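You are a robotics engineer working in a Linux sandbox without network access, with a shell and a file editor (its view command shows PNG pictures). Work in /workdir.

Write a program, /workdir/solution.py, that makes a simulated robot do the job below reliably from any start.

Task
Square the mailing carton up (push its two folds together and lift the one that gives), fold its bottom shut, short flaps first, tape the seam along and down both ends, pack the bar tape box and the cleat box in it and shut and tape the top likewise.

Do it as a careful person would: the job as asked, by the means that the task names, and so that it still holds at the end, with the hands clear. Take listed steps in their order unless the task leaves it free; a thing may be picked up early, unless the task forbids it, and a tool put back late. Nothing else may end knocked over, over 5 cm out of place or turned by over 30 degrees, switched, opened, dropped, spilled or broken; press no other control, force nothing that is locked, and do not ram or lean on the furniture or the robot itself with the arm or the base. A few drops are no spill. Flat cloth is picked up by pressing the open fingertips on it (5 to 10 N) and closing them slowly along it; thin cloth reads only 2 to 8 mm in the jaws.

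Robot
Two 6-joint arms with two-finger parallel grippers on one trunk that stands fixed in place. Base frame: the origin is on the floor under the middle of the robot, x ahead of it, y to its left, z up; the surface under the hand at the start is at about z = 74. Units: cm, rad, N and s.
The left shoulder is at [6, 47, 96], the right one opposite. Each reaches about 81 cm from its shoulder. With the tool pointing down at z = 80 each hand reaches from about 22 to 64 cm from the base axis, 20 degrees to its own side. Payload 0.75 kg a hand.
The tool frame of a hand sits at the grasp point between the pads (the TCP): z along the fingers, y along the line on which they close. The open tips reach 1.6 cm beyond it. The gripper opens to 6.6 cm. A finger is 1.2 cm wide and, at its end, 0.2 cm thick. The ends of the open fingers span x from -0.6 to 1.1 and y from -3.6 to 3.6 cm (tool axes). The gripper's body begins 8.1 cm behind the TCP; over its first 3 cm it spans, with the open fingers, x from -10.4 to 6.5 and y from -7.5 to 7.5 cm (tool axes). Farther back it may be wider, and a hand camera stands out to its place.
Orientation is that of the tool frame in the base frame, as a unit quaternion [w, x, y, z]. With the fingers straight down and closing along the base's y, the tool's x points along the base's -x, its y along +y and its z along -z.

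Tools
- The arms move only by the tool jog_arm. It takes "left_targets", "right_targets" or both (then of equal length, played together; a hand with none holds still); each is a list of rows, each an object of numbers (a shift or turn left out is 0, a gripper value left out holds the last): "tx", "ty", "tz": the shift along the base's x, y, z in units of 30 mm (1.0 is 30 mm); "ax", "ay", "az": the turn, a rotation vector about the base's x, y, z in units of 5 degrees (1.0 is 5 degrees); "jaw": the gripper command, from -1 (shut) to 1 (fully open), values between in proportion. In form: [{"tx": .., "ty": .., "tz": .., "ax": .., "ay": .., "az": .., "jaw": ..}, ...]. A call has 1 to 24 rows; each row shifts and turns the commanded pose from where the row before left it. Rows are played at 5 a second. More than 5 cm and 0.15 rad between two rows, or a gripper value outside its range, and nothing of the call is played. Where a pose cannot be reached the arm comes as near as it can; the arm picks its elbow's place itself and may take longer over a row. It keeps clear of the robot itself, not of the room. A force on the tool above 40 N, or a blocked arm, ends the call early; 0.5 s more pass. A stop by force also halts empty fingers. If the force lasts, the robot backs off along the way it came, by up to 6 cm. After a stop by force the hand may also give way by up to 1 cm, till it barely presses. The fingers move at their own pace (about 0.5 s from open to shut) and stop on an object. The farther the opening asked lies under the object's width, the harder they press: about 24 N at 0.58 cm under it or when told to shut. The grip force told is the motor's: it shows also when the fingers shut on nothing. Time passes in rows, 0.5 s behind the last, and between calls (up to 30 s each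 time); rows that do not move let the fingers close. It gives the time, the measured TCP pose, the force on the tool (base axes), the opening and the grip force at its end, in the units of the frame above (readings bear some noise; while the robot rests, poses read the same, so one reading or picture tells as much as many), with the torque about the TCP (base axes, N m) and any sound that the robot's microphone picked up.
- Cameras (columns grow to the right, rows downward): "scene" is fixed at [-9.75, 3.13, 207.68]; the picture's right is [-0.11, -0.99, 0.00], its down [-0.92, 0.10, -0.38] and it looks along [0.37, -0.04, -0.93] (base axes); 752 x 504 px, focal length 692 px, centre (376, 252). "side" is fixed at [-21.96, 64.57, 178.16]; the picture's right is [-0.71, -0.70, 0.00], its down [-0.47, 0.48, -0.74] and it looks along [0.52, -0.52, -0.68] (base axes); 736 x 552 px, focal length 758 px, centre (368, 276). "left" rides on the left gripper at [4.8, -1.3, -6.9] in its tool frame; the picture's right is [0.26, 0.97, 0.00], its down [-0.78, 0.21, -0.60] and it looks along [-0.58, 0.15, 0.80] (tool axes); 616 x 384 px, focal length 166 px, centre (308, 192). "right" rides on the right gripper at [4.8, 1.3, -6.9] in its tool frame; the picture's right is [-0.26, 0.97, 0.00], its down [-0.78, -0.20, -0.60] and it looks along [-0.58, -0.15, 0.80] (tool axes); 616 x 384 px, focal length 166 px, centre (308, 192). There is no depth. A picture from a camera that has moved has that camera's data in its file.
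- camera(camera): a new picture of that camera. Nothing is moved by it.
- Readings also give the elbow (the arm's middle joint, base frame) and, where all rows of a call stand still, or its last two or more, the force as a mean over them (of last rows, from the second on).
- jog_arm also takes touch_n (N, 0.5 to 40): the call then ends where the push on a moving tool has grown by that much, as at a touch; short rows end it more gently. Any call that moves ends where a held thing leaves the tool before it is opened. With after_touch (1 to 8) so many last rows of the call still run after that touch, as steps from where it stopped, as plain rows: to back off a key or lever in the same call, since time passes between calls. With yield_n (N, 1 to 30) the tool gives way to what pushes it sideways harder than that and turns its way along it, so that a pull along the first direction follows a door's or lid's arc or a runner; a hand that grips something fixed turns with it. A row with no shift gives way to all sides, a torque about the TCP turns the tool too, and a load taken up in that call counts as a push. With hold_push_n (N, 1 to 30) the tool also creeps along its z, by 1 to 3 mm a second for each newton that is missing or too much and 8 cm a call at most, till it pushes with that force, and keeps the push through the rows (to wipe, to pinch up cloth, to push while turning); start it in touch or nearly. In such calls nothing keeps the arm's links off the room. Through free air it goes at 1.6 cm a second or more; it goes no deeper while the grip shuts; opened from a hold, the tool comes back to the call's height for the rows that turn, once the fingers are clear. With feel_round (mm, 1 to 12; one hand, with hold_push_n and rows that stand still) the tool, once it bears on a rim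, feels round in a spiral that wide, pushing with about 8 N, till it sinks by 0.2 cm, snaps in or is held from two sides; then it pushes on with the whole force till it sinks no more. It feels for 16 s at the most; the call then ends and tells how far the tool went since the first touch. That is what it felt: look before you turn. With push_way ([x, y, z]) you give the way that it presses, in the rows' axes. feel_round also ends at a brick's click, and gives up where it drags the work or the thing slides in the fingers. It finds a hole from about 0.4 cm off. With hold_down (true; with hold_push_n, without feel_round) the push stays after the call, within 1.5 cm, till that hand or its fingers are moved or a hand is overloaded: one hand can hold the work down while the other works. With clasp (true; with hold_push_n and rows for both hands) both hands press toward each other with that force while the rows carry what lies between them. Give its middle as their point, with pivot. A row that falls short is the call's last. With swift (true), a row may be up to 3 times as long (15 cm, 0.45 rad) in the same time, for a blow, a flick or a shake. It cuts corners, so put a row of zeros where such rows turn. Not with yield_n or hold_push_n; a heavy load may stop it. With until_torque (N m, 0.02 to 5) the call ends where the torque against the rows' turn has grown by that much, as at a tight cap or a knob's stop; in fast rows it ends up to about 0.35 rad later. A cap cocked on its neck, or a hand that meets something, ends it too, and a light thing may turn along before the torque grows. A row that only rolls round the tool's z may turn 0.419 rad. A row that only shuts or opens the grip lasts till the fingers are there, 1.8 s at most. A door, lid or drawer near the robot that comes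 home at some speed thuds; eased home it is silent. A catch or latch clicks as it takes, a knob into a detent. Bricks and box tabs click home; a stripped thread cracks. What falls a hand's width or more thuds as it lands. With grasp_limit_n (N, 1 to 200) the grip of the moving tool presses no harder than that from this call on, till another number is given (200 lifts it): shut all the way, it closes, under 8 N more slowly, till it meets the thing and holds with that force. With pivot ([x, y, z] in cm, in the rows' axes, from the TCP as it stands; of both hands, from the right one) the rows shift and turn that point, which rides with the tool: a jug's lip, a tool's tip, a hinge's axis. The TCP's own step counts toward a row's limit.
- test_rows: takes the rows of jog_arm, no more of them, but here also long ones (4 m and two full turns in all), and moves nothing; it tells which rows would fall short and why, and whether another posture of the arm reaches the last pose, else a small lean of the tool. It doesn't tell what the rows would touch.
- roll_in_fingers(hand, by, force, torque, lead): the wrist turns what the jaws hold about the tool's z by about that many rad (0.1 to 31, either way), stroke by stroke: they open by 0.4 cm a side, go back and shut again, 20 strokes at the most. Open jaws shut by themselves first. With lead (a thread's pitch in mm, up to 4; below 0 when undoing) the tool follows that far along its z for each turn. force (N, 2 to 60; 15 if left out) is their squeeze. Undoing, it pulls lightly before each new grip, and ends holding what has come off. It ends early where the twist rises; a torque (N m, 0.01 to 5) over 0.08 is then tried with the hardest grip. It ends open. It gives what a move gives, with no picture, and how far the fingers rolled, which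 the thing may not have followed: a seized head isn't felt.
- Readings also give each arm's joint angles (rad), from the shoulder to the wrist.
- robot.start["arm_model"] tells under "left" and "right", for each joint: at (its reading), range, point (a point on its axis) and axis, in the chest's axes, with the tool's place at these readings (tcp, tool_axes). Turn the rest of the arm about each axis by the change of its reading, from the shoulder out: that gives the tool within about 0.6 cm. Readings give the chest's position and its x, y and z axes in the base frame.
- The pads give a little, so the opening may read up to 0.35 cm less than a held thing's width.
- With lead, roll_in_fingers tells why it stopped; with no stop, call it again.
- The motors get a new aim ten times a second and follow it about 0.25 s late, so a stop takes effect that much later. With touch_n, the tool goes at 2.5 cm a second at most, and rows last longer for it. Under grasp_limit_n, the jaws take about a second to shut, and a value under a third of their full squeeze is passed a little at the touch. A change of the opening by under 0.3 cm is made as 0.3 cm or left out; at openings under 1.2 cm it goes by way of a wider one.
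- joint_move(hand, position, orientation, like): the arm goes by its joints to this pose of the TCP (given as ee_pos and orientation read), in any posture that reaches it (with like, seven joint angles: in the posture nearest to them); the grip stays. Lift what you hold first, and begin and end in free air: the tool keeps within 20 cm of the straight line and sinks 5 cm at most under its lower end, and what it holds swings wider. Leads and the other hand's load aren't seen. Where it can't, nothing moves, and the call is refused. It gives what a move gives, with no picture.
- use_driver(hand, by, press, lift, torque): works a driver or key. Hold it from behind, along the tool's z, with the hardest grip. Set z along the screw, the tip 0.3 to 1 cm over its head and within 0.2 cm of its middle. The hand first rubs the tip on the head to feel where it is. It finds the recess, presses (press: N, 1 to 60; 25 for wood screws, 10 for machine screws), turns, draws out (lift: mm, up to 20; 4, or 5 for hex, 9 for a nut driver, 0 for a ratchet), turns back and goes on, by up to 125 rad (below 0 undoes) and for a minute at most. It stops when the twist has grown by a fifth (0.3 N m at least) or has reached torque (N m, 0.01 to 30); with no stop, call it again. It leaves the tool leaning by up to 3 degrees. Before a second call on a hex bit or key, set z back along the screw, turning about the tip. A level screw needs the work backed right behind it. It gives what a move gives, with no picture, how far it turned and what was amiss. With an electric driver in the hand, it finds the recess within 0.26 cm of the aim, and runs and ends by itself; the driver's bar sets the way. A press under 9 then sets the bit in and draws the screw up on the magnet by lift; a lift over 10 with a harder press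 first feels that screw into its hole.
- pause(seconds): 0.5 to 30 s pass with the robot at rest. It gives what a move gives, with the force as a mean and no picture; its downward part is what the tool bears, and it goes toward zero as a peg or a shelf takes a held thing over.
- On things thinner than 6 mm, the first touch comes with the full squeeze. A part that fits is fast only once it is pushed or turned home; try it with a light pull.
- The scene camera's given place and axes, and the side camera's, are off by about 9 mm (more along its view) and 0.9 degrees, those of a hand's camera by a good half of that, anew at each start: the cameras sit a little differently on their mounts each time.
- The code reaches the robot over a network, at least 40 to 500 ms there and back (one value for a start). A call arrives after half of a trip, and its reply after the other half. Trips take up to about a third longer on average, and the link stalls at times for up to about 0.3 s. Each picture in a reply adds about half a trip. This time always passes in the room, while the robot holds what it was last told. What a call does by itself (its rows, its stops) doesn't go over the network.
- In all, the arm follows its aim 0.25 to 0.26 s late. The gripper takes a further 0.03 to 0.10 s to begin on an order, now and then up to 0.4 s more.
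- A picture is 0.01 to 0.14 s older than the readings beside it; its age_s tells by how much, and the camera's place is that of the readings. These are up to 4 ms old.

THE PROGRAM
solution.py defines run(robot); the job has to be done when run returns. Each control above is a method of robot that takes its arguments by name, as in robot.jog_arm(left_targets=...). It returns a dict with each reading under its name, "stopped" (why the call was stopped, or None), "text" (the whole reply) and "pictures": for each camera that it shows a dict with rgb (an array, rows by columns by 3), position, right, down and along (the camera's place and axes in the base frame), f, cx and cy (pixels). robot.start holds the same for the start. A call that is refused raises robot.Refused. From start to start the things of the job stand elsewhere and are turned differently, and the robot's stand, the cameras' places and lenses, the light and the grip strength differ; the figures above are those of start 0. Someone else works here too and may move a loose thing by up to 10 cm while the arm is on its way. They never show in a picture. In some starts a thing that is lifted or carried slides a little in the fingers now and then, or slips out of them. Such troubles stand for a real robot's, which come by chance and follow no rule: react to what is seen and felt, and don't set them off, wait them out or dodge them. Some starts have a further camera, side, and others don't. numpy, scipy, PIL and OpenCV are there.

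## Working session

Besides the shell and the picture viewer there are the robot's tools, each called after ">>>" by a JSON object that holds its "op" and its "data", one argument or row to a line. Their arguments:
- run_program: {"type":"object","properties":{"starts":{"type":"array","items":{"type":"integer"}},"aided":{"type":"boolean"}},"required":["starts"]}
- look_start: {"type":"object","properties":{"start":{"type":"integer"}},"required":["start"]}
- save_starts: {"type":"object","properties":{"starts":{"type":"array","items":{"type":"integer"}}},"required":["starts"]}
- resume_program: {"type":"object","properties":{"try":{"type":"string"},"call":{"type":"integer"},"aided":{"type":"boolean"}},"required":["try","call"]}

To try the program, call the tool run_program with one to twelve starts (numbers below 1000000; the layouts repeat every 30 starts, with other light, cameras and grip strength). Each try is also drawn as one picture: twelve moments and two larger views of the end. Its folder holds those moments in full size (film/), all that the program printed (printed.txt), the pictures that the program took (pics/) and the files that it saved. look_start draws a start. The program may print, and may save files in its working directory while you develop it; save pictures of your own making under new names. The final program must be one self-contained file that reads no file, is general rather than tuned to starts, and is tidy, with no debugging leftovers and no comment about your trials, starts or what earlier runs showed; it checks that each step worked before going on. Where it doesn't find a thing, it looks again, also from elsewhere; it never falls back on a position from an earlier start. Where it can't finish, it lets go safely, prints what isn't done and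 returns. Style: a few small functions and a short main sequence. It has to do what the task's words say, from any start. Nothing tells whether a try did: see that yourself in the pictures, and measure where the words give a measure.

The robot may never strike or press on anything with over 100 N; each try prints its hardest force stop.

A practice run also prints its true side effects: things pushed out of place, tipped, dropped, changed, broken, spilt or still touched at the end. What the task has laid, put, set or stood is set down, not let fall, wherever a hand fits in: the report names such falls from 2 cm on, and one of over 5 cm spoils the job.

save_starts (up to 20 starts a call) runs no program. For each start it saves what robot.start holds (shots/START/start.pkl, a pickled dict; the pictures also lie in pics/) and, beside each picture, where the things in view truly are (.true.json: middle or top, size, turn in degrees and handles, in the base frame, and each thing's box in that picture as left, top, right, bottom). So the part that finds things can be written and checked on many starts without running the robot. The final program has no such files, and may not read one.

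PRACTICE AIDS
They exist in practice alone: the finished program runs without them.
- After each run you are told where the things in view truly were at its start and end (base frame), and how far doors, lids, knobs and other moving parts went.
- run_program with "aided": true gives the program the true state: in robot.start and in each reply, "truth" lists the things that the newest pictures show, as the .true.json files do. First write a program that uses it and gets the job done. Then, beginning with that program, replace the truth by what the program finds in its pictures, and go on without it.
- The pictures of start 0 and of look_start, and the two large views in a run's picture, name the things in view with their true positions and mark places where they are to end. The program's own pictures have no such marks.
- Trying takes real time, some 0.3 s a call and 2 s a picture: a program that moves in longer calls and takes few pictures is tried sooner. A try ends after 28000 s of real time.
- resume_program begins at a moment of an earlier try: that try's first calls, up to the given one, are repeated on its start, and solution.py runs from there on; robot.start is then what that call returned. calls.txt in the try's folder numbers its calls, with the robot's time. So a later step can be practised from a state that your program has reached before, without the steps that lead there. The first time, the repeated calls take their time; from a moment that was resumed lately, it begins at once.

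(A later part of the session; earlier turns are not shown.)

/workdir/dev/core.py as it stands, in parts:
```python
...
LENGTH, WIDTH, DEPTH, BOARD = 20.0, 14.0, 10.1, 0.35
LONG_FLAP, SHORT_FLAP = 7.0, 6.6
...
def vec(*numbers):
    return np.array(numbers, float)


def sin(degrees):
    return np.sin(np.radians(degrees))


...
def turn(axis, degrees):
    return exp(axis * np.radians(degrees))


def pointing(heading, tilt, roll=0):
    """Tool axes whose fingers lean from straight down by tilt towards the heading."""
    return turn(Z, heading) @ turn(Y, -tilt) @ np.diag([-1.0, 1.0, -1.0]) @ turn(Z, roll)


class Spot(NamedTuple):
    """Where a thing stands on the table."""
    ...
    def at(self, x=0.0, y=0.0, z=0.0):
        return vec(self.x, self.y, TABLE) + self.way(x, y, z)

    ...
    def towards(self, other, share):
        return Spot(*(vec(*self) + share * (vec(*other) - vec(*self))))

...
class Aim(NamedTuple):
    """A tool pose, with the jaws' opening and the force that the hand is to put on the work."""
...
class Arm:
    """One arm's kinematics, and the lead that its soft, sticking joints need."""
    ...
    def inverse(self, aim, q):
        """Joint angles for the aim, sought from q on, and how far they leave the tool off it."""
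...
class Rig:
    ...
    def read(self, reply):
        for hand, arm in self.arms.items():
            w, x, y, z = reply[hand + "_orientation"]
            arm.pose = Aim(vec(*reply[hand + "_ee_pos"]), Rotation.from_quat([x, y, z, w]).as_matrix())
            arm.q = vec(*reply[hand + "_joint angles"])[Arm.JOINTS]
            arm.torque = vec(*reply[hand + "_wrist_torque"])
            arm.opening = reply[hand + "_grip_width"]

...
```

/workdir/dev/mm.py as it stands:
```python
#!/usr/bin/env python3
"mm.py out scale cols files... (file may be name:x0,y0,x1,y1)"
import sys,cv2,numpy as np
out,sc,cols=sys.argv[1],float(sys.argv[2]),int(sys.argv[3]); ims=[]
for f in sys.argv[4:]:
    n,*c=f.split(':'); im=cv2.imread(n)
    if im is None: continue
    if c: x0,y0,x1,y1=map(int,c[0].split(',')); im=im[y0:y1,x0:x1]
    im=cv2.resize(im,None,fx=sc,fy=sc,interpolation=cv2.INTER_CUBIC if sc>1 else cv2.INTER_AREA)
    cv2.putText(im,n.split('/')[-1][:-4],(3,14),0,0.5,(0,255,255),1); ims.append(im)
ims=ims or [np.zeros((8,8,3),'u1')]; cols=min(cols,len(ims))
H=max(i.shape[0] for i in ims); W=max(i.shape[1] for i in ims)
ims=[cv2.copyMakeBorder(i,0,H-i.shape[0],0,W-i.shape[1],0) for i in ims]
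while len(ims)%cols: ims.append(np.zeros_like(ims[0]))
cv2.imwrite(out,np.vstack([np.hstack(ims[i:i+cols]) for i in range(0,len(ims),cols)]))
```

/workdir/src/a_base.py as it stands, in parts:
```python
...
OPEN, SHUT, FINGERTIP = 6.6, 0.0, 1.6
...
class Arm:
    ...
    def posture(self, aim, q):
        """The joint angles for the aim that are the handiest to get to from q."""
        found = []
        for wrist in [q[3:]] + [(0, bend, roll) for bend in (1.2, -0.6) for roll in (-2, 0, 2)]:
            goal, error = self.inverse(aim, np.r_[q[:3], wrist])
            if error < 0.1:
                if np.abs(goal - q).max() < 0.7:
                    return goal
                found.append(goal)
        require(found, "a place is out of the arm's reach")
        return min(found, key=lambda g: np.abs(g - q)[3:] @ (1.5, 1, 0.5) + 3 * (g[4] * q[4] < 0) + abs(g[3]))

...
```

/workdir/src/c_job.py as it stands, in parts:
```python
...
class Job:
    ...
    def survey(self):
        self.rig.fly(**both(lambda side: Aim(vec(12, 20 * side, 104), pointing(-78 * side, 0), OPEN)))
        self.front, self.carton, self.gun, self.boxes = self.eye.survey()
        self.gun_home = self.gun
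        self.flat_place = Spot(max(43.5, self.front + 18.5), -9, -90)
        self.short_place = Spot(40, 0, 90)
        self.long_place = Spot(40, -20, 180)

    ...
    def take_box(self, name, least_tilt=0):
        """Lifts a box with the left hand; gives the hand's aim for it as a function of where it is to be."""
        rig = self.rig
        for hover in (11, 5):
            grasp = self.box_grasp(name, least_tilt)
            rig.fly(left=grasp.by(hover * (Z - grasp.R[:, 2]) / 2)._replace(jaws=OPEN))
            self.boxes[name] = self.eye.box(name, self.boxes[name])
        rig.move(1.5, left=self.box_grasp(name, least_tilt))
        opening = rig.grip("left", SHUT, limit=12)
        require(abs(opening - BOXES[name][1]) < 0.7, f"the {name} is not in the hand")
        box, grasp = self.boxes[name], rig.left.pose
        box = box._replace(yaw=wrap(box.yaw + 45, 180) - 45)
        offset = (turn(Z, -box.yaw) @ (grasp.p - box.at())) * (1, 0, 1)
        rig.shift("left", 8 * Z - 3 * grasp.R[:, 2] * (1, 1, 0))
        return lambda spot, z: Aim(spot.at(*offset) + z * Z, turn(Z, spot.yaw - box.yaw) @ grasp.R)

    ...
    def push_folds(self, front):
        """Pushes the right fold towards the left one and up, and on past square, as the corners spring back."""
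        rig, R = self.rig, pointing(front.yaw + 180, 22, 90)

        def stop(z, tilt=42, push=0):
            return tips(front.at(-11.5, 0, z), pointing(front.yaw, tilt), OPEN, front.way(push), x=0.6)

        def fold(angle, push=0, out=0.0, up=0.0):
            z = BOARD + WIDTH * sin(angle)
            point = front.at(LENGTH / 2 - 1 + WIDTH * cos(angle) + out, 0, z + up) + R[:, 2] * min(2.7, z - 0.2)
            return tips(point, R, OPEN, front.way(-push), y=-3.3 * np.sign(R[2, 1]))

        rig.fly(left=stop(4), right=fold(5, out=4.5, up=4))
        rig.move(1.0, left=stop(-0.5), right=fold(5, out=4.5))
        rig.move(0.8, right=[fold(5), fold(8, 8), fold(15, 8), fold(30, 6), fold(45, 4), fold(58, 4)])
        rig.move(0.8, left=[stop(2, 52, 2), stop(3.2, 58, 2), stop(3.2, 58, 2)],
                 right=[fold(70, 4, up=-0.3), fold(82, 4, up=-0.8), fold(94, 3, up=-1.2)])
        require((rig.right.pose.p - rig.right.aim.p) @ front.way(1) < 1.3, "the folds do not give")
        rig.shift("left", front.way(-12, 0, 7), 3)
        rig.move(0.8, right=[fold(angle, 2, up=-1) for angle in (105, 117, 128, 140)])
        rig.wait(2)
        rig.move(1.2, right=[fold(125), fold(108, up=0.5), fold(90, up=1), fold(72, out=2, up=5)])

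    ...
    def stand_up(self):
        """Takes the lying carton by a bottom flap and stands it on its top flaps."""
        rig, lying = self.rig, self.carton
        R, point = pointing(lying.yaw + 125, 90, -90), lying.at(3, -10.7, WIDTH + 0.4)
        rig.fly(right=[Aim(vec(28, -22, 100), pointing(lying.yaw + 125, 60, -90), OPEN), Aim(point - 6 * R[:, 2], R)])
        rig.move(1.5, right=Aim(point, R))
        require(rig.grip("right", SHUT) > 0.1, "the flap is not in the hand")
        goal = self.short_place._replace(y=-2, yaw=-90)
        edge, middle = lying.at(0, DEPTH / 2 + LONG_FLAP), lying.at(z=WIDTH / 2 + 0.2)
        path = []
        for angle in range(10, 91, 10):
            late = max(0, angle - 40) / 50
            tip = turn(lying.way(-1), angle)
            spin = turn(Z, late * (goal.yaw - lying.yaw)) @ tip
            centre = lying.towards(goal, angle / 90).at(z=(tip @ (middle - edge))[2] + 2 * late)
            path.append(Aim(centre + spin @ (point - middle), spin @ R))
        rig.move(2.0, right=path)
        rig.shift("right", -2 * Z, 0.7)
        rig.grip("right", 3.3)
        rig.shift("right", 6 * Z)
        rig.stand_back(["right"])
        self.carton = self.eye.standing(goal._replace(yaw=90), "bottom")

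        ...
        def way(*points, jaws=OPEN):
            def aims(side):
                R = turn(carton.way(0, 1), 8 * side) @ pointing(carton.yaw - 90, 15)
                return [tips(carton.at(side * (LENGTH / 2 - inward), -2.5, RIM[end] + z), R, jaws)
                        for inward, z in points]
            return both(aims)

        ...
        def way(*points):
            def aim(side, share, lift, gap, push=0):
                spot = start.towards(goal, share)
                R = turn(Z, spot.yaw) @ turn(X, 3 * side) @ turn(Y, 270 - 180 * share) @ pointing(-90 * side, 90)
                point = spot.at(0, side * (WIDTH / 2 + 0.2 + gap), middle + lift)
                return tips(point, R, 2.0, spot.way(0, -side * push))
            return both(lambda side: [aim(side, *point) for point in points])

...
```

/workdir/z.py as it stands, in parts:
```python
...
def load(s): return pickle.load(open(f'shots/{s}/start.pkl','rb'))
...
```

View /workdir/m.png

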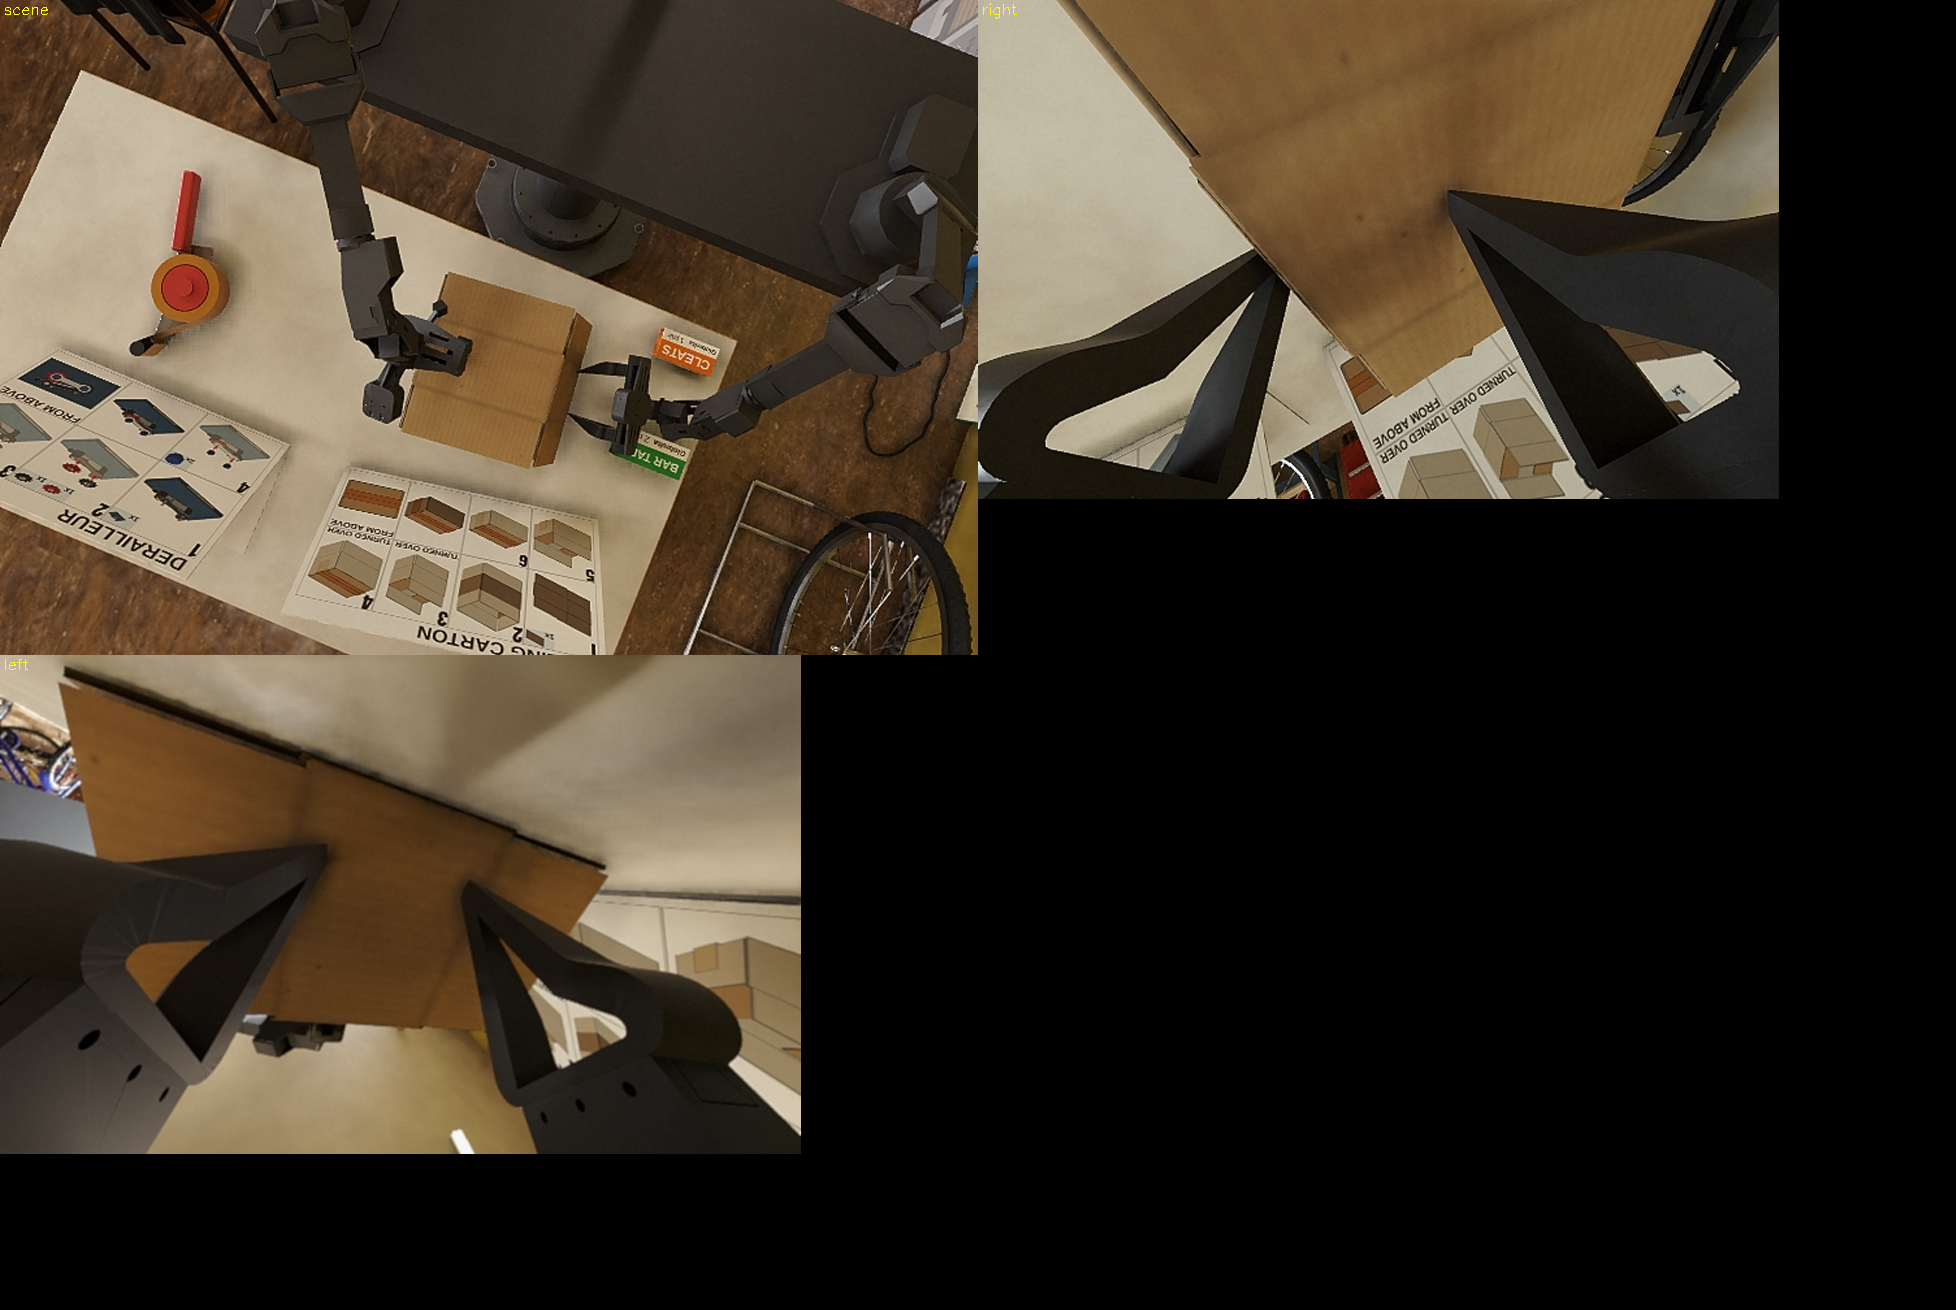

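```bash
cd /workdir; python3 - <<'E'
s=open('src/c_job.py').read()
s=s.replace("rig, R = self.rig, pointing(front.yaw + 180, 22, 90)\n\n        def stop","rig, R = self.rig, turn(front.way(1), 24) @ pointing(front.yaw + 180, 22, 90)\n\n        def stop")
s=s.replace("+ R[:, 2] * min(2.7, z - 0.2)","+ R[:, 2] * min(2.7, z - 0.1)")
s=s.replace("fold(45, 4), fold(58, 4)])","fold(45, 4), fold(58, 4, up=0.4)])")
s=s.replace("fold(70, 4, up=-0.3), fold(82, 4, up=-0.8), fold(94, 3, up=-1.2)","fold(70, 4, up=0.4), fold(82, 4), fold(94, 3, up=-1.0)")
open('src/c_job.py','w').write(s)
import sys; sys.path.insert(0,'dev')
from core import *
f=Spot(48,-2,-90); print((turn(f.way(1), 24) @ pointing(f.yaw + 180, 22, 90)).round(2))
E
dev/prep from=055:square at=push call=76 to=tape1 watch=push,stand,short1,long1 "x=job.carton=Spot(48.2,-8.9,-84)"
```

```text
[[-0.91 -0.15  0.38]
 [ 0.    0.93  0.37]
 [-0.41  0.34 -0.85]]
resume 055_start1 call 28
```

>>> {"op": "resume_program", "data": {
  "try": "055_start1",
  "call": 76,
  "aided": true
}}

```text
start 1: the program ran to its end; ended at 215 s after 31 calls; force stops 0; side effects: mail carton back bottom is still touched; picture: runs/061_start1/film.png
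truly, at the start (base frame, cm): mailing carton middle [45.1, -15.7, 74.2], turned -55.0 degrees; bar tape box middle [57.0, 7.0, 76.5], turned -90.0 degrees; mailing carton inside top [41.4, -18.3, 81.3], turned -55.0 degrees; cleat box middle [42.5, 4.6, 75.5], turned -46.0 degrees; mailing carton back bottom flap middle [46.1, -32.2, 75.1], turned to 0.0 degrees (shut 90.0, open 0.0); mailing carton back wall middle [53.2, -27.2, 75.1], turned to 178.0 degrees (shut 90.0, open 0.0); mailing carton front bottom flap middle [38.0, -20.7, 74.2], turned to 0.0 degrees (shut 90.0, open 0.0); mailing carton left bottom flap middle [36.6, -18.0, 74.8], turned to 0.0 degrees (shut 90.0, open 0.0); mailing carton left wall middle [43.3, -13.3, 74.8], turned to 2.0 degrees (shut 90.0, open 0.0); mailing carton back top flap middle [60.2, -22.2, 75.1], turned to 0.0 degrees (shut 90.0, open 0.0); red tape gun middle [53.7, -53.2, 76.9], turned 15.0 degrees; mailing carton front top flap middle [52.1, -10.8, 74.2], turned to 0.0 degrees (shut 90.0, open 0.0); mailing carton left top flap middle [50.1, -8.5, 74.8], turned to 0.0 degrees (shut 90.0, open 0.0)
truly, at the end (base frame, cm): mailing carton middle [37.4, 0.7, 83.3], turned -96.0 degrees; bar tape box middle [52.6, 27.1, 76.5], turned -89.0 degrees; mailing carton inside top [39.9, 0.4, 91.3], turned -96.0 degrees; cleat box middle [35.4, 27.0, 75.5], turned -89.0 degrees; mailing carton back bottom flap middle [42.6, -0.8, 99.2], turned to -1.3 degrees (shut 90.0, open 0.0); mailing carton right bottom flap middle [36.3, -9.8, 94.2], turned to 1.3 degrees (shut 90.0, open 0.0); mailing carton back wall middle [48.1, -1.4, 92.5], turned to 94.0 degrees (shut 90.0, open 0.0); mailing carton front bottom flap middle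 [31.8, 1.3, 89.8], turned to 0.1 degrees (shut 90.0, open 0.0); mailing carton right wall middle [41.7, -10.5, 87.9], turned to 86.0 degrees (shut 90.0, open 0.0); mailing carton left bottom flap middle [38.6, 10.3, 94.2], turned to 0.4 degrees (shut 90.0, open 0.0); mailing carton left wall middle [43.9, 9.7, 87.9], turned to 86.0 degrees (shut 90.0, open 0.0); mailing carton back top flap middle [53.7, -2.0, 85.9], turned to 0.0 degrees (shut 90.0, open 0.0); mailing carton right top flap middle [46.9, -11.1, 81.6], turned to 0.0 degrees (shut 90.0, open 0.0); mailing carton left top flap middle [49.2, 9.2, 81.6], turned to 0.0 degrees (shut 90.0, open 0.0); mailing carton front top flap middle [43.0, 0.1, 76.7], turned to 1.5 degrees (shut 90.0, open 0.0); carton leaflet middle [79.5, 5.2, 87.3], turned -80.0 degrees
truly, parts that move: mailing carton back bottom flap turns from 90 (shut) to 0 (open) degrees: 0 at the start, -6.2 to 0.8 on the way, -1.3 at the end; mailing carton back wall turns from 90 (shut) to 0 (open) degrees: 178 at the start, 45 to 178 on the way, 94 at the end; mailing carton front bottom flap turns from 90 (shut) to 0 (open) degrees: 0 at the start, -0.1 to 0.1 on the way, 0.1 at the end; mailing carton left bottom flap turns from 90 (shut) to 0 (open) degrees: 0 at the start, 0 to 0.4 on the way, 0.4 at the end; mailing carton left wall turns from 90 (shut) to 0 (open) degrees: 2 at the start, 2 to 135 on the way, 86 at the end; mailing carton back top flap turns from 90 (shut) to 0 (open) degrees: 0 at the start, 0 to 0 on the way, 0 at the end; mailing carton front top flap turns from 90 (shut) to 0 (open) degrees: 0 at the start, 0 to 6.8 on the way, 1.5 at the end; mailing carton left top flap turns from 90 (shut) to 0 (open) degrees: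 0 at the start, 0 to 0 on the way, 0 at the end
```

```bash
cd /workdir; d=$(dev/last); cut -c1-220 $d/log.txt; python3 dev/mm.py m.png 0.85 6 $(for i in $d/w*.png; do echo $i:170,60,550,420; done)
```

```text
== push 76 t 154.0 real 0
#78 push_folds:466 L [46.2 10.2 75.5] d[0.  0.1 0.4] F[-10.   8.  10.] T[ 0.11 -0.15  0.16] w6.56 R [ 49.6 -26.4  77. ] d[ 0.1 -0.1  0.2] F[-9. -4. 11.] T[-0.26  0.23 -0.12] w6.6
      box [48.3, -2.2, 74.2] yaw -85 tilt 0 wall 7.0 b:0,1,-0,-1 t:0,0,0,0
#81 push_folds:467 R [ 49.6 -15.2  87. ] d[ 0.8 -0.4  0.1] F[ 2. -5. -0.] T[ 0.02 -0.02 -0.06] w6.6
      box [48.4, -0.6, 74.2] yaw -84 tilt 0 wall 58.0 b:0,1,0,-1 t:0,0,0,0
#83 push_folds:468 L [46.8 11.5 78.3] d[ 0.7  1.  -0.2] F[ 4.  3. -2.] T[ 0.15  0.01 -0.11] w6.6 R [49.1 -6.4 88.9] d[1.2 0.1 1.4] F[-2. -7. 10.] T[-0.09 -0.09  0.01] w6.6
      box [47.8, -1.4, 74.2] yaw -80 tilt 0 wall 107.8 b:0,1,0,-1 t:0,0,0,0
#85 push_folds:471 L [45.1 22.3 85.5] d[ 0.2 -0.2 -0. ] F[ 7. -2. -6.] T[ 0.09 -0.09  0.11] w6.6
      box [47.8, -1.5, 74.2] yaw -80 tilt 0 wall 109.2 b:0,1,0,-1 t:0,0,0,0
#87 push_folds:472 R [48.5  3.  85. ] d[ 1.6 -0.3  2.4] F[ -9. -17.  19.] T[-0.55  0.03 -0.02] w6.6
      box [48.8, 3.4, 74.2] yaw -79 tilt 0 wall 135.0 b:0,1,0,-1 t:0,0,0,0
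#90 push_folds:474 R [ 48.8 -13.7  92.2] d[ 0.2  0.1 -0.6] F[ 8.  6. -1.] T[ 0.05 -0.06 -0.08] w6.6
      box [47.3, 1.1, 74.2] yaw -80 tilt 0 wall 90.0 b:0,1,0,-1 t:0,0,0,0
== bend 91 t 186.2 real 49
  see 93 lying ((47.3, 1.1, -80.0), 90.0) box [47.3, 1.1, 74.2] yaw -80 tilt 0 wall 90.0 b:0,1,0,-1 t:0,0,0,0
== stand 93 t 191.9 real 55
#96 stand_up:487 R [37.2 -3.7 88.2] d[-0.1  0.  -0.2] F[-4. -4.  4.] T[ 0.18  0.02 -0.06] w6.6
      box [47.3, 1.1, 74.2] yaw -80 tilt 0 wall 90.0 b:0,1,0,-1 t:0,0,0,0
#98 stand_up:488 R [37.3 -3.6 88.5] d[0.1 0.1 0.1] F[-2. -2.  4.] T[-0.08 -0.22  0.05] w0.26
      box [47.4, 1.1, 74.2] yaw -81 tilt 0 wall 89.9 b:0,1,0,1 t:0,0,0,0
SHORT right row 8 (row 8: joint 4 at its end (1 is at the shoulder); short by 1.0 cm and 0.07 rad)
#100 stand_up:498 R [40.6 -3.6 98.3] d[-6.7  1.4 -0.4] F[ 0.  2. -5.] T[-0.02 -0.39  0.11] w0.24
      box [41.6, 0.7, 80.2] yaw -81 tilt 30 wall 87.1 b:0,1,0,-6 t:0,0,2,0
#102 stand_up:499 R [40.6 -3.7 98.1] d[-6.6  1.3  1.3] F[-1.  1.  5.] T[-0.37 -0.13 -0.07] w0.24
      box [41.3, 0.8, 80.1] yaw -81 tilt 32 wall 87.3 b:0,1,0,-3 t:0,0,7,0
#104 stand_up:500 R [40.6 -3.7 98.1] d[-6.6  1.3  1.3] F[-0.  0. -0.] T[-0.04 -0.07  0.05] w3.34
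      box [41.6, 0.9, 79.3] yaw -79 tilt 27 wall 86.6 b:0,1,0,-1 t:0,0,2,0
#106 stand_up:501 R [ 40.5  -3.7 103. ] d[-6.7  1.3  0.2] F[ 1.  1. -5.] T[ 0.06 -0.11  0.02] w3.34
      box [37.4, 0.7, 83.2] yaw -96 tilt 50 wall 86.0 b:0,1,0,-1 t:0,0,2,0
TROUBLE stand a way is out of the arm's reach [('stand_up', 502), ('stand_back', 306), ('fly', 277), ('logged', 78), ('move', 241), ('rows', 183), ('require', 32)]
```

View /workdir/m.png

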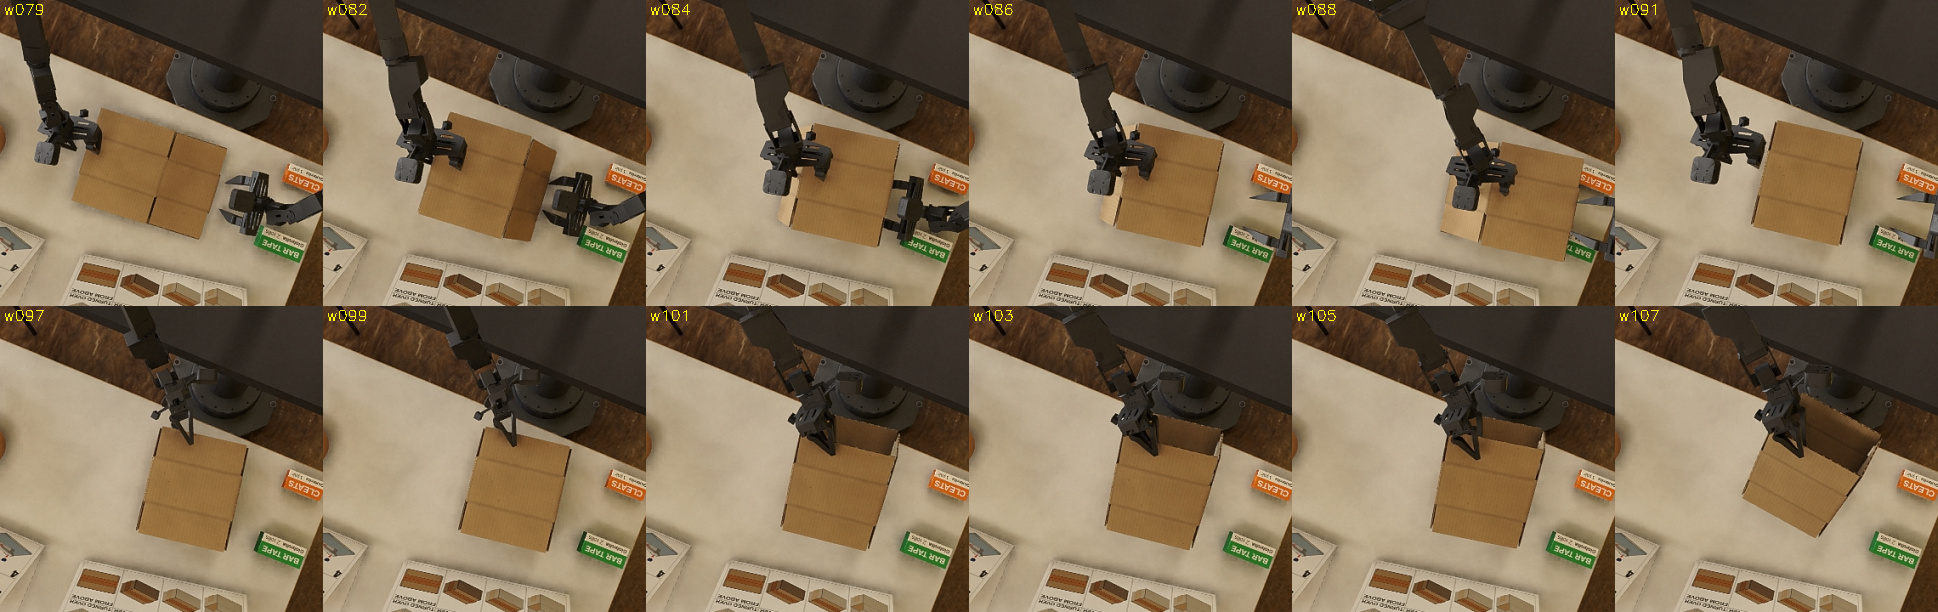

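```bash
cd /workdir; cat dev/dry.py; cat > /tmp/su.py <<'E'
import sys,pickle; sys.path.insert(0,'/workdir/dev')
from core import *
np.set_printoptions(precision=2,suppress=True,linewidth=200)
st=pickle.load(open('/workdir/shots/1/start.pkl','rb')); arm=Arm(st['arm_model']['right'],vec(*st['chest position']))
print(arm.limits.T)
for lying in (Spot(43,1,-97),Spot(43,1,-80),Spot(49,1,-80),Spot(50,-2,-97)):
  for head in (15,25,35):
    R, point = pointing(head, 90, -90), lying.at(3, -10.7, WIDTH + 0.4)
    q=arm.inverse(Aim(vec(28,-22,100),pointing(head,20,-90)),vec(.5,0,1.2,0,1.2,-1.2))[0]
    out=[]
    for a in (Aim(vec(28,-22,100),pointing(head,45,-90)),Aim(vec(28,-22,100),pointing(head,60,-90)),Aim(point-6*R[:,2]+3*Z,pointing(head,75,-90)),Aim(point-6*R[:,2],R),Aim(point,R)):
        q,e=arm.inverse(a,q); out.append(np.r_[q,e])
    goal=Spot(40,-2,-90); edge, middle = lying.at(0, DEPTH / 2 + LONG_FLAP), lying.at(z=WIDTH / 2 + 0.2)
    for angle in range(10, 91, 10):
        late = max(0, angle - 40) / 50; tip = turn(lying.way(-1), angle); spin = turn(Z, late * (goal.yaw - lying.yaw)) @ tip
        centre = lying.towards(goal, angle / 90).at(z=(tip @ (middle - edge))[2] + 2 * late)
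        q,e=arm.inverse(Aim(centre + spin @ (point - middle), spin @ R),q); out.append(np.r_[q,e])
    o=np.array(out); print(lying,head,'wrist',point-26*R[:,2],'\n  q4',o[:,3],'\n  q5',o[:,4],'\n  q6',o[:,5].min().round(2),o[:,5].max().round(2),'err',o[:,6].max().round(2))
E
python3 /tmp/su.py
```

```text
#!/usr/bin/env python3
"kinematic dry run of the core: dry.py [start]"
import sys,os,pickle,json,glob; sys.path.insert(0,'/workdir/dev'); os.system('/workdir/dev/build')
import numpy as np,core
from core import *
np.set_printoptions(precision=2,suppress=True,linewidth=200)
class Fake:
    Refused=KeyError
    def __init__(s,n): s.start=pickle.load(open(f'/workdir/shots/{n}/start.pkl','rb')); s.r=dict(s.start); s.n=0; s.rows=0
    def jog_arm(s,**kw):
        r=s.r; s.n+=1
        for h,a in s.job.rig.arms.items():
            if h+'_targets' not in kw: continue
            p,R=a.command[:2]; q=a.q; s.rows+=len(kw[h+'_targets'])/(len([k for k in kw if 'targets' in k]))
            for w in kw[h+'_targets']:
                d=vec(*[w[k] for k in('tx','ty','tz')])*3; t=np.radians(vec(*[w[k] for k in('ax','ay','az')])*5)
                if np.linalg.norm(d)>5 or np.linalg.norm(t)>0.15: print('ROW TOO LONG',where(),d,t)
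                p=p+d; R=exp(t)@R; q0=q; q,e=a.inverse(Aim(p,R),q)
                m=np.minimum(q-a.limits[:,0],a.limits[:,1]-q)
                if e>0.3 or m[[0,1,3,4,5]].min()<0.04 or q[2]<0.25 or np.abs(q-q0).max()>0.6: s.warn[(where(),h)]=(p,q,round(e,1),round(np.abs(q-q0).max(),1))
            x=Rotation.from_matrix(R).as_quat(); r[h+'_ee_pos']=p; r[h+'_orientation']=[x[3],*x[:3]]; r[h+'_joint angles']=np.insert(q,2,0)
            if '-v' in sys.argv: print(where(),h[0],p,q)
        return r
    def pause(s,**k): return s.r
def where():
    import traceback
    f=[f for f in traceback.extract_stack() if f.filename.endswith('core.py') and f.name not in('fly','shift','grip','move','stand_back','roll','play','require')][-1]; return f'{f.name}:{f.lineno}'
class Ideal:
    def __init__(s,n,job):
        s.job=job; s.T={t['name']:t for k in (0,n) for f in glob.glob(f'/workdir/shots/{k}/pics/*.true.json') for t in json.load(open(f))['things']}; s.n=n
    def spot(s,n): t=s.T[n]; return Spot(*t['centre'][:2],t['yaw'])
    def survey(s):
        import wrap as W
        return W.FRONT.get(s.n,22),s.spot('mailing carton').moved(7),s.spot('red tape gun'),{n:s.spot(n) for n in BOXES}
    def box(s,n,g): return g
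    def lying(s,g): return g,90
    def held_gun(s,pose,*a):
        G=turn(Y,24)@np.array([[0,0,-1.],[0,-1,0],[1,0,0]])@np.diag([1,1,-1.]); G[:,2]=np.cross(G[:,0],G[:,1]); return vec(0,0,1.1)+G@(ROLLER-HANDLE),G
    def __getattr__(s,m): return lambda g,*a: g
def req(c,t):
    if not c and 'reach' in t: raise Trouble(t)
core.require=req
for n in [int(a) for a in sys.argv[1:] if a[0]!='-'] or [0]:
    F=Fake(n); F.warn={}; job=F.job=Job(F); job.eye=Ideal(n,job)
    def patch(name,f):
        g=getattr(job,name)
        def h(goal): g(goal); job.carton=f(goal)
        setattr(job,name,h)
    patch('slide_flat',lambda g:g._replace(yaw=job.carton.yaw)); patch('turn_flat',lambda g:g._replace(yaw=job.carton.yaw+np.clip(g.yaw-job.carton.yaw,-42,42)))
    for name,step in steps(job):
        try: step()
        except Trouble as e:
            import traceback; print(n,'TROUBLE',name,e,[(f.name,f.lineno) for f in traceback.extract_tb(e.__traceback__)[1:]]); break
    for k,v in F.warn.items(): print(n,'warn',k,*v)
    print(n,'dry done',F.n,'calls',int(F.rows),'rows')
[[-3.05 -1.82  0.03 -3.05 -1.83 -3.05]
 [ 3.05  1.22  3.11  3.05  2.2   3.05]]
Spot(x=43, y=1, yaw=-97) 15 wrist [ 6.9 -7.4 88.4] 
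  q4 [-0.87 -1.33 -1.62 -1.82 -1.93 -1.82 -1.65 -1.39 -1.04 -0.64 -0.28 -0.02  0.16  0.3 ] 
  q5 [0.84 0.89 1.18 1.43 1.34 1.14 0.96 0.81 0.73 0.72 0.81 0.98 1.17 1.4 ] 
  q6 -0.89 1.06 err 0.01
Spot(x=43, y=1, yaw=-97) 25 wrist [  8.45 -11.66  88.4 ] 
  q4 [-0.8  -1.41 -1.84 -2.04 -2.15 -2.06 -1.91 -1.64 -1.2  -0.58 -0.09  0.19  0.36  0.47] 
  q5 [0.67 0.67 1.05 1.37 1.28 1.05 0.82 0.62 0.49 0.46 0.59 0.78 0.98 1.19] 
  q6 -1.02 1.2 err 0.02
Spot(x=43, y=1, yaw=-97) 35 wrist [ 10.72 -15.59  88.4 ] 
  q4 [-0.6  -1.47 -2.13 -2.31 -2.4  -2.35 -2.26 -2.08 -1.62 -0.34  0.31  0.51  0.62  0.69] 
  q5 [0.52 0.41 0.95 1.35 1.24 0.99 0.73 0.48 0.26 0.21 0.4  0.63 0.84 1.05] 
  q6 -1.24 1.33 err 0.02
Spot(x=43, y=1, yaw=-80) 15 wrist [  7.87 -10.54  88.4 ] 
  q4 [-0.87 -1.33 -1.67 -1.86 -1.98 -1.86 -1.65 -1.32 -0.94 -0.61 -0.37 -0.2  -0.07  0.07] 
  q5 [0.84 0.89 1.16 1.44 1.35 1.13 0.93 0.81 0.8  0.94 1.13 1.35 1.62 1.95] 
  q6 -0.78 1.14 err 1.26
Spot(x=43, y=1, yaw=-80) 25 wrist [  9.42 -14.8   88.4 ] 
  q4 [-0.8  -1.41 -1.91 -2.09 -2.21 -2.11 -1.9  -1.5  -0.93 -0.5  -0.23 -0.06  0.07  0.19] 
  q5 [0.67 0.67 1.05 1.4  1.3  1.03 0.77 0.59 0.55 0.7  0.91 1.13 1.35 1.58] 
  q6 -0.84 1.28 err 0.02
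Spot(x=43, y=1, yaw=-80) 35 wrist [ 11.69 -18.73  88.4 ] 
  q4 [-0.6  -1.47 -2.22 -2.37 -2.47 -2.41 -2.25 -1.85 -0.9  -0.27 -0.02  0.13  0.24  0.34] 
  q5 [0.52 0.41 0.96 1.4  1.28 0.97 0.65 0.38 0.3  0.49 0.72 0.94 1.14 1.33] 
  q6 -0.96 1.4 err 0.02
Spot(x=49, y=1, yaw=-80) 15 wrist [ 13.87 -10.54  88.4 ] 
  q4 [-0.87 -1.33 -1.8  -2.   -2.11 -1.95 -1.7  -1.32 -0.9  -0.57 -0.36 -0.2  -0.06  0.06] 
  q5 [0.84 0.89 1.06 1.36 1.27 1.04 0.84 0.74 0.76 0.93 1.14 1.38 1.66 1.8 ] 
  q6 -0.79 1.15 err 1.29
Spot(x=49, y=1, yaw=-80) 25 wrist [ 15.42 -14.8   88.4 ] 
  q4 [-0.8  -1.41 -2.07 -2.26 -2.35 -2.22 -1.97 -1.49 -0.86 -0.44 -0.21 -0.05  0.08  0.19] 
  q5 [0.67 0.67 0.95 1.33 1.22 0.94 0.68 0.51 0.52 0.7  0.93 1.15 1.37 1.58] 
  q6 -0.85 1.29 err 0.02
Spot(x=49, y=1, yaw=-80) 35 wrist [ 17.69 -18.73  88.4 ] 
  q4 [-0.6  -1.47 -2.41 -2.55 -2.62 -2.55 -2.38 -1.89 -0.71 -0.19  0.01  0.14  0.24  0.34] 
  q5 [0.52 0.41 0.87 1.33 1.19 0.88 0.57 0.3  0.27 0.5  0.74 0.96 1.16 1.33] 
  q6 -0.98 1.41 err 0.02
Spot(x=50, y=-2, yaw=-97) 15 wrist [ 13.9 -10.4  88.4] 
  q4 [-0.87 -1.33 -1.79 -2.   -2.1  -1.97 -1.76 -1.43 -1.02 -0.58 -0.24  0.    0.17  0.3 ] 
  q5 [0.84 0.89 1.06 1.36 1.27 1.05 0.85 0.7  0.65 0.68 0.81 0.99 1.18 1.39] 
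  q6 -0.89 1.15 err 0.02
Spot(x=50, y=-2, yaw=-97) 25 wrist [ 15.45 -14.66  88.4 ] 
  q4 [-0.8  -1.41 -2.07 -2.26 -2.35 -2.25 -2.06 -1.73 -1.16 -0.46 -0.02  0.22  0.36  0.47] 
  q5 [0.67 0.67 0.95 1.33 1.22 0.97 0.72 0.51 0.4  0.43 0.59 0.79 1.   1.19] 
  q6 -1.02 1.29 err 0.02
Spot(x=50, y=-2, yaw=-97) 35 wrist [ 17.72 -18.59  88.4 ] 
  q4 [-0.6  -1.47 -2.41 -2.55 -2.62 -2.56 -2.47 -2.28 -1.66 -0.    0.4   0.54  0.62  0.69] 
  q5 [0.52 0.41 0.87 1.33 1.19 0.93 0.65 0.38 0.17 0.21 0.43 0.65 0.86 1.05] 
  q6 -1.26 1.41 err 0.02
```

```bash
cd /workdir; python3 - <<'E'
s=open('src/a_base.py').read()
s=s.replace("""        for wrist in [q[3:]] + [(0, bend, roll) for bend in (1.2, -0.6) for roll in (-2, 0, 2)]:
            goal, error = self.inverse(aim, np.r_[q[:3], wrist])
            if error < 0.1:
""","""        for wrist in [q[3:]] + [(twist, 1.2, roll) for twist in (-1, 1) for roll in (-2, 0, 2)]:
            goal, error = self.inverse(aim, np.r_[q[:3], wrist])
            if error < 0.1 and goal[4] > 0:
""")
s=s.replace("np.abs(g - q)[3:] @ (1.5, 1, 0.5) + 3 * (g[4] * q[4] < 0) + abs(g[3]))","np.abs(g - q).sum())")
s=s.replace('"""The joint angles for the aim that are the handiest to get to from q."""','"""The joint angles for the aim with the wrist bent the usual way."""')
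open('src/a_base.py','w').write(s)
s=open('src/c_job.py').read()
s=s.replace("R, point = pointing(lying.yaw + 125, 90, -90)","R, point = pointing(24, 90, -90)")
s=s.replace("pointing(lying.yaw + 125, 60, -90), OPEN), Aim(point - 6 * R[:, 2], R)])","pointing(24, 55, -90), OPEN), Aim(point - 5 * R[:, 2], R)])")
s=s.replace("max(43.5, self.front","max(44.5, self.front")
s=s.replace("(105, 117, 128, 140)","(105, 117, 128, 137)")
open('src/c_job.py','w').write(s)
s=open('dev/dry.py').read()
s=s.replace("or q[2]<0.25 or","or q[2]<0.25 or q[4]<0.33 or")
open('dev/dry.py','w').write(s)
E
python3 dev/dry.py 0 1 21 5 9
```

```text
0 TROUBLE loosen the hand finds nothing where it feels [('<lambda>', 672), ('loosen', 439), ('touch', 293)]
0 dry done 45 calls 335 rows
1 TROUBLE loosen the hand finds nothing where it feels [('<lambda>', 672), ('loosen', 439), ('touch', 293)]
1 dry done 45 calls 367 rows
21 TROUBLE loosen the hand finds nothing where it feels [('<lambda>', 672), ('loosen', 439), ('touch', 293)]
21 dry done 39 calls 231 rows
5 TROUBLE loosen the hand finds nothing where it feels [('<lambda>', 672), ('loosen', 439), ('touch', 293)]
5 dry done 38 calls 245 rows
9 TROUBLE loosen the hand finds nothing where it feels [('<lambda>', 672), ('loosen', 439), ('touch', 293)]
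9 dry done 45 calls 351 rows
```

```bash
cd /workdir; sed -i 's/^    def patch(name,f):/    job.rig.touch=lambda h,way,reach,*a:job.rig.arms[h].pose.p+way*1.5\n    def patch(name,f):/' dev/dry.py; python3 dev/dry.py 0 1 21 5 9
```

```text
0 warn ('push_folds:465', 'right') [ 43.66 -26.13  80.18] [ 0.41  0.36  2.18  1.15  0.22 -0.76] 0.0 0.0
0 warn ('push_folds:466', 'right') [ 43.68 -26.95  76.54] [ 0.4   0.47  2.19  1.73  0.2  -1.35] 0.0 0.2
0 warn ('push_folds:467', 'right') [ 43.9  -14.79  86.97] [0.68 0.33 1.92 0.23 0.32 0.38] 0.0 0.0
0 warn ('fold_long_flaps:564', 'left') [38.48 -7.78 90.56] [ 1.01  0.6   1.48  0.5   0.19 -0.57] 0.0 0.1
0 warn ('fold_long_flaps:566', 'left') [ 38.42 -14.48  85.28] [ 1.08  0.87  1.14  0.13  0.23 -0.14] 0.0 0.0
0 warn ('fold_long_flaps:568', 'left') [ 37.14 -17.24  85.92] [ 1.12  0.94  1.   -0.01  0.3   0.01] 0.0 0.1
0 warn ('tape:619', 'left') [ 40.85 -10.76  80.41] [ 1.    0.91  1.19  0.38  0.25 -0.44] 0.0 0.0
0 warn ('tape:628', 'left') [ 41.31 -10.34  87.87] [ 0.99  0.77  1.23  0.32  0.32 -0.38] 0.0 0.0
0 dry done 176 calls 1989 rows
1 warn ('push_folds:465', 'right') [ 48.16 -26.1   80.09] [ 0.37  0.45  2.    0.9   0.29 -0.54] 0.0 0.0
1 warn ('push_folds:466', 'right') [ 48.22 -26.96  76.53] [ 0.35  0.54  2.02  1.26  0.23 -0.91] 0.0 0.1
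1 warn ('push_folds:467', 'right') [ 48.3  -16.62  84.64] [0.57 0.44 1.82 0.41 0.33 0.12] 0.0 0.0
1 warn ('fold_long_flaps:564', 'left') [38.48 -7.78 90.56] [ 1.01  0.6   1.48  0.5   0.19 -0.57] 0.0 0.1
1 warn ('fold_long_flaps:566', 'left') [ 38.42 -14.48  85.28] [ 1.08  0.87  1.14  0.13  0.24 -0.14] 0.0 0.0
1 warn ('fold_long_flaps:568', 'left') [ 37.14 -17.24  85.92] [ 1.12  0.94  1.   -0.01  0.3   0.01] 0.0 0.1
1 warn ('tape:619', 'left') [ 40.85 -10.76  80.41] [ 1.    0.91  1.19  0.38  0.26 -0.44] 0.0 0.0
1 warn ('tape:628', 'left') [ 41.31 -10.34  87.87] [ 0.99  0.77  1.23  0.32  0.32 -0.38] 0.0 0.0
1 dry done 176 calls 2019 rows
21 warn ('push_folds:465', 'right') [ 45.5  -26.05  80.17] [ 0.37  0.41  2.09  1.04  0.32 -0.78] 0.0 0.0
21 warn ('push_folds:466', 'right') [ 45.5  -26.94  76.52] [ 0.35  0.51  2.1   1.39  0.28 -1.14] 0.0 0.1
21 warn ('push_folds:467', 'right') [ 44.7  -16.45  85.  ] [ 0.6   0.37  1.93  0.55  0.33 -0.09] 0.0 0.0
21 warn ('fold_long_flaps:564', 'left') [38.48 -7.78 90.56] [ 1.01  0.6   1.48  0.5   0.19 -0.57] 0.0 0.1
21 warn ('fold_long_flaps:566', 'left') [ 38.42 -14.48  85.28] [ 1.08  0.87  1.14  0.13  0.23 -0.14] 0.0 0.0
21 warn ('fold_long_flaps:568', 'left') [ 37.14 -17.24  85.92] [ 1.12  0.94  1.   -0.01  0.3   0.01] 0.0 0.1
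21 warn ('tape:619', 'left') [ 40.85 -10.76  80.41] [ 1.    0.91  1.19  0.38  0.25 -0.44] 0.0 0.0
21 warn ('tape:628', 'left') [ 41.31 -10.34  87.87] [ 0.99  0.77  1.23  0.32  0.32 -0.38] 0.0 0.0
21 dry done 170 calls 1895 rows
5 warn ('push_folds:465', 'right') [ 44.49 -26.1   80.16] [ 0.42  0.38  2.15  1.08  0.2  -0.66] 0.0 0.0
5 warn ('push_folds:466', 'right') [ 44.52 -26.95  76.53] [ 0.4   0.48  2.16  1.69  0.18 -1.28] 0.0 0.2
5 warn ('push_folds:467', 'right') [ 45.11 -15.25  86.51] [0.66 0.36 1.89 0.2  0.31 0.42] 0.0 0.0
5 warn ('fold_long_flaps:564', 'left') [38.48 -7.78 90.56] [ 1.01  0.6   1.48  0.5   0.19 -0.57] 0.0 0.1
5 warn ('fold_long_flaps:566', 'left') [ 38.42 -14.48  85.28] [ 1.08  0.87  1.14  0.13  0.23 -0.14] 0.0 0.0
5 warn ('fold_long_flaps:568', 'left') [ 36.97 -18.13  85.85] [ 1.13  0.97  0.94 -0.03  0.33  0.04] 0.0 0.1
5 warn ('tape:619', 'left') [ 40.85 -10.76  80.41] [ 1.    0.91  1.19  0.38  0.25 -0.44] 0.0 0.0
5 warn ('tape:628', 'left') [ 41.31 -10.34  87.87] [ 0.99  0.77  1.23  0.32  0.32 -0.38] 0.0 0.0
5 dry done 169 calls 1891 rows
9 warn ('push_folds:465', 'right') [ 44.16 -26.12  80.17] [ 0.41  0.37  2.16  1.11  0.23 -0.73] 0.0 0.0
9 warn ('push_folds:466', 'right') [ 44.19 -26.98  76.53] [ 0.39  0.48  2.17  1.66  0.2  -1.3 ] 0.0 0.1
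9 warn ('push_folds:467', 'right') [ 44.39 -14.77  86.97] [0.67 0.34 1.9  0.23 0.33 0.37] 0.0 0.0
9 warn ('fold_long_flaps:564', 'left') [38.48 -7.78 90.56] [ 1.01  0.6   1.48  0.5   0.19 -0.57] 0.0 0.1
9 warn ('fold_long_flaps:566', 'left') [ 38.42 -14.48  85.28] [ 1.08  0.87  1.14  0.13  0.23 -0.14] 0.0 0.0
9 warn ('fold_long_flaps:568', 'left') [ 37.14 -17.24  85.92] [ 1.12  0.94  1.   -0.01  0.3   0.01] 0.0 0.1
9 warn ('tape:619', 'left') [ 40.85 -10.76  80.41] [ 1.    0.91  1.19  0.38  0.25 -0.44] 0.0 0.0
9 warn ('tape:628', 'left') [ 41.31 -10.34  87.87] [ 0.99  0.77  1.23  0.32  0.32 -0.38] 0.0 0.0
9 dry done 176 calls 2012 rows
```

```bash
cd /workdir; python3 - <<'E'
s=open('src/c_job.py').read()
s=s.replace("rig, R = self.rig, turn(front.way(1), 24) @ pointing(front.yaw + 180, 22, 90)\n","rig = self.rig\n")
s=s.replace("""            z = BOARD + WIDTH * sin(angle)
            point = front.at(LENGTH / 2 - 1""","""            z = BOARD + WIDTH * sin(angle)
            R = turn(front.way(1), np.interp(angle, (30, 60), (0, 22))) @ pointing(front.yaw + 180, 22, 90)
            point = front.at(LENGTH / 2 - 1""")
s=s.replace("min(2.7, z - 0.1)","min(2.7, z - 0.2)")
open('src/c_job.py','w').write(s)
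E
sed -i 's/q\[4\]<0.33/q[4]<0.17/' dev/dry.py
dev/prep from=061:stand to=tape1 watch=stand,short1,long1
```

```text
resume 061_start1 call 93
```

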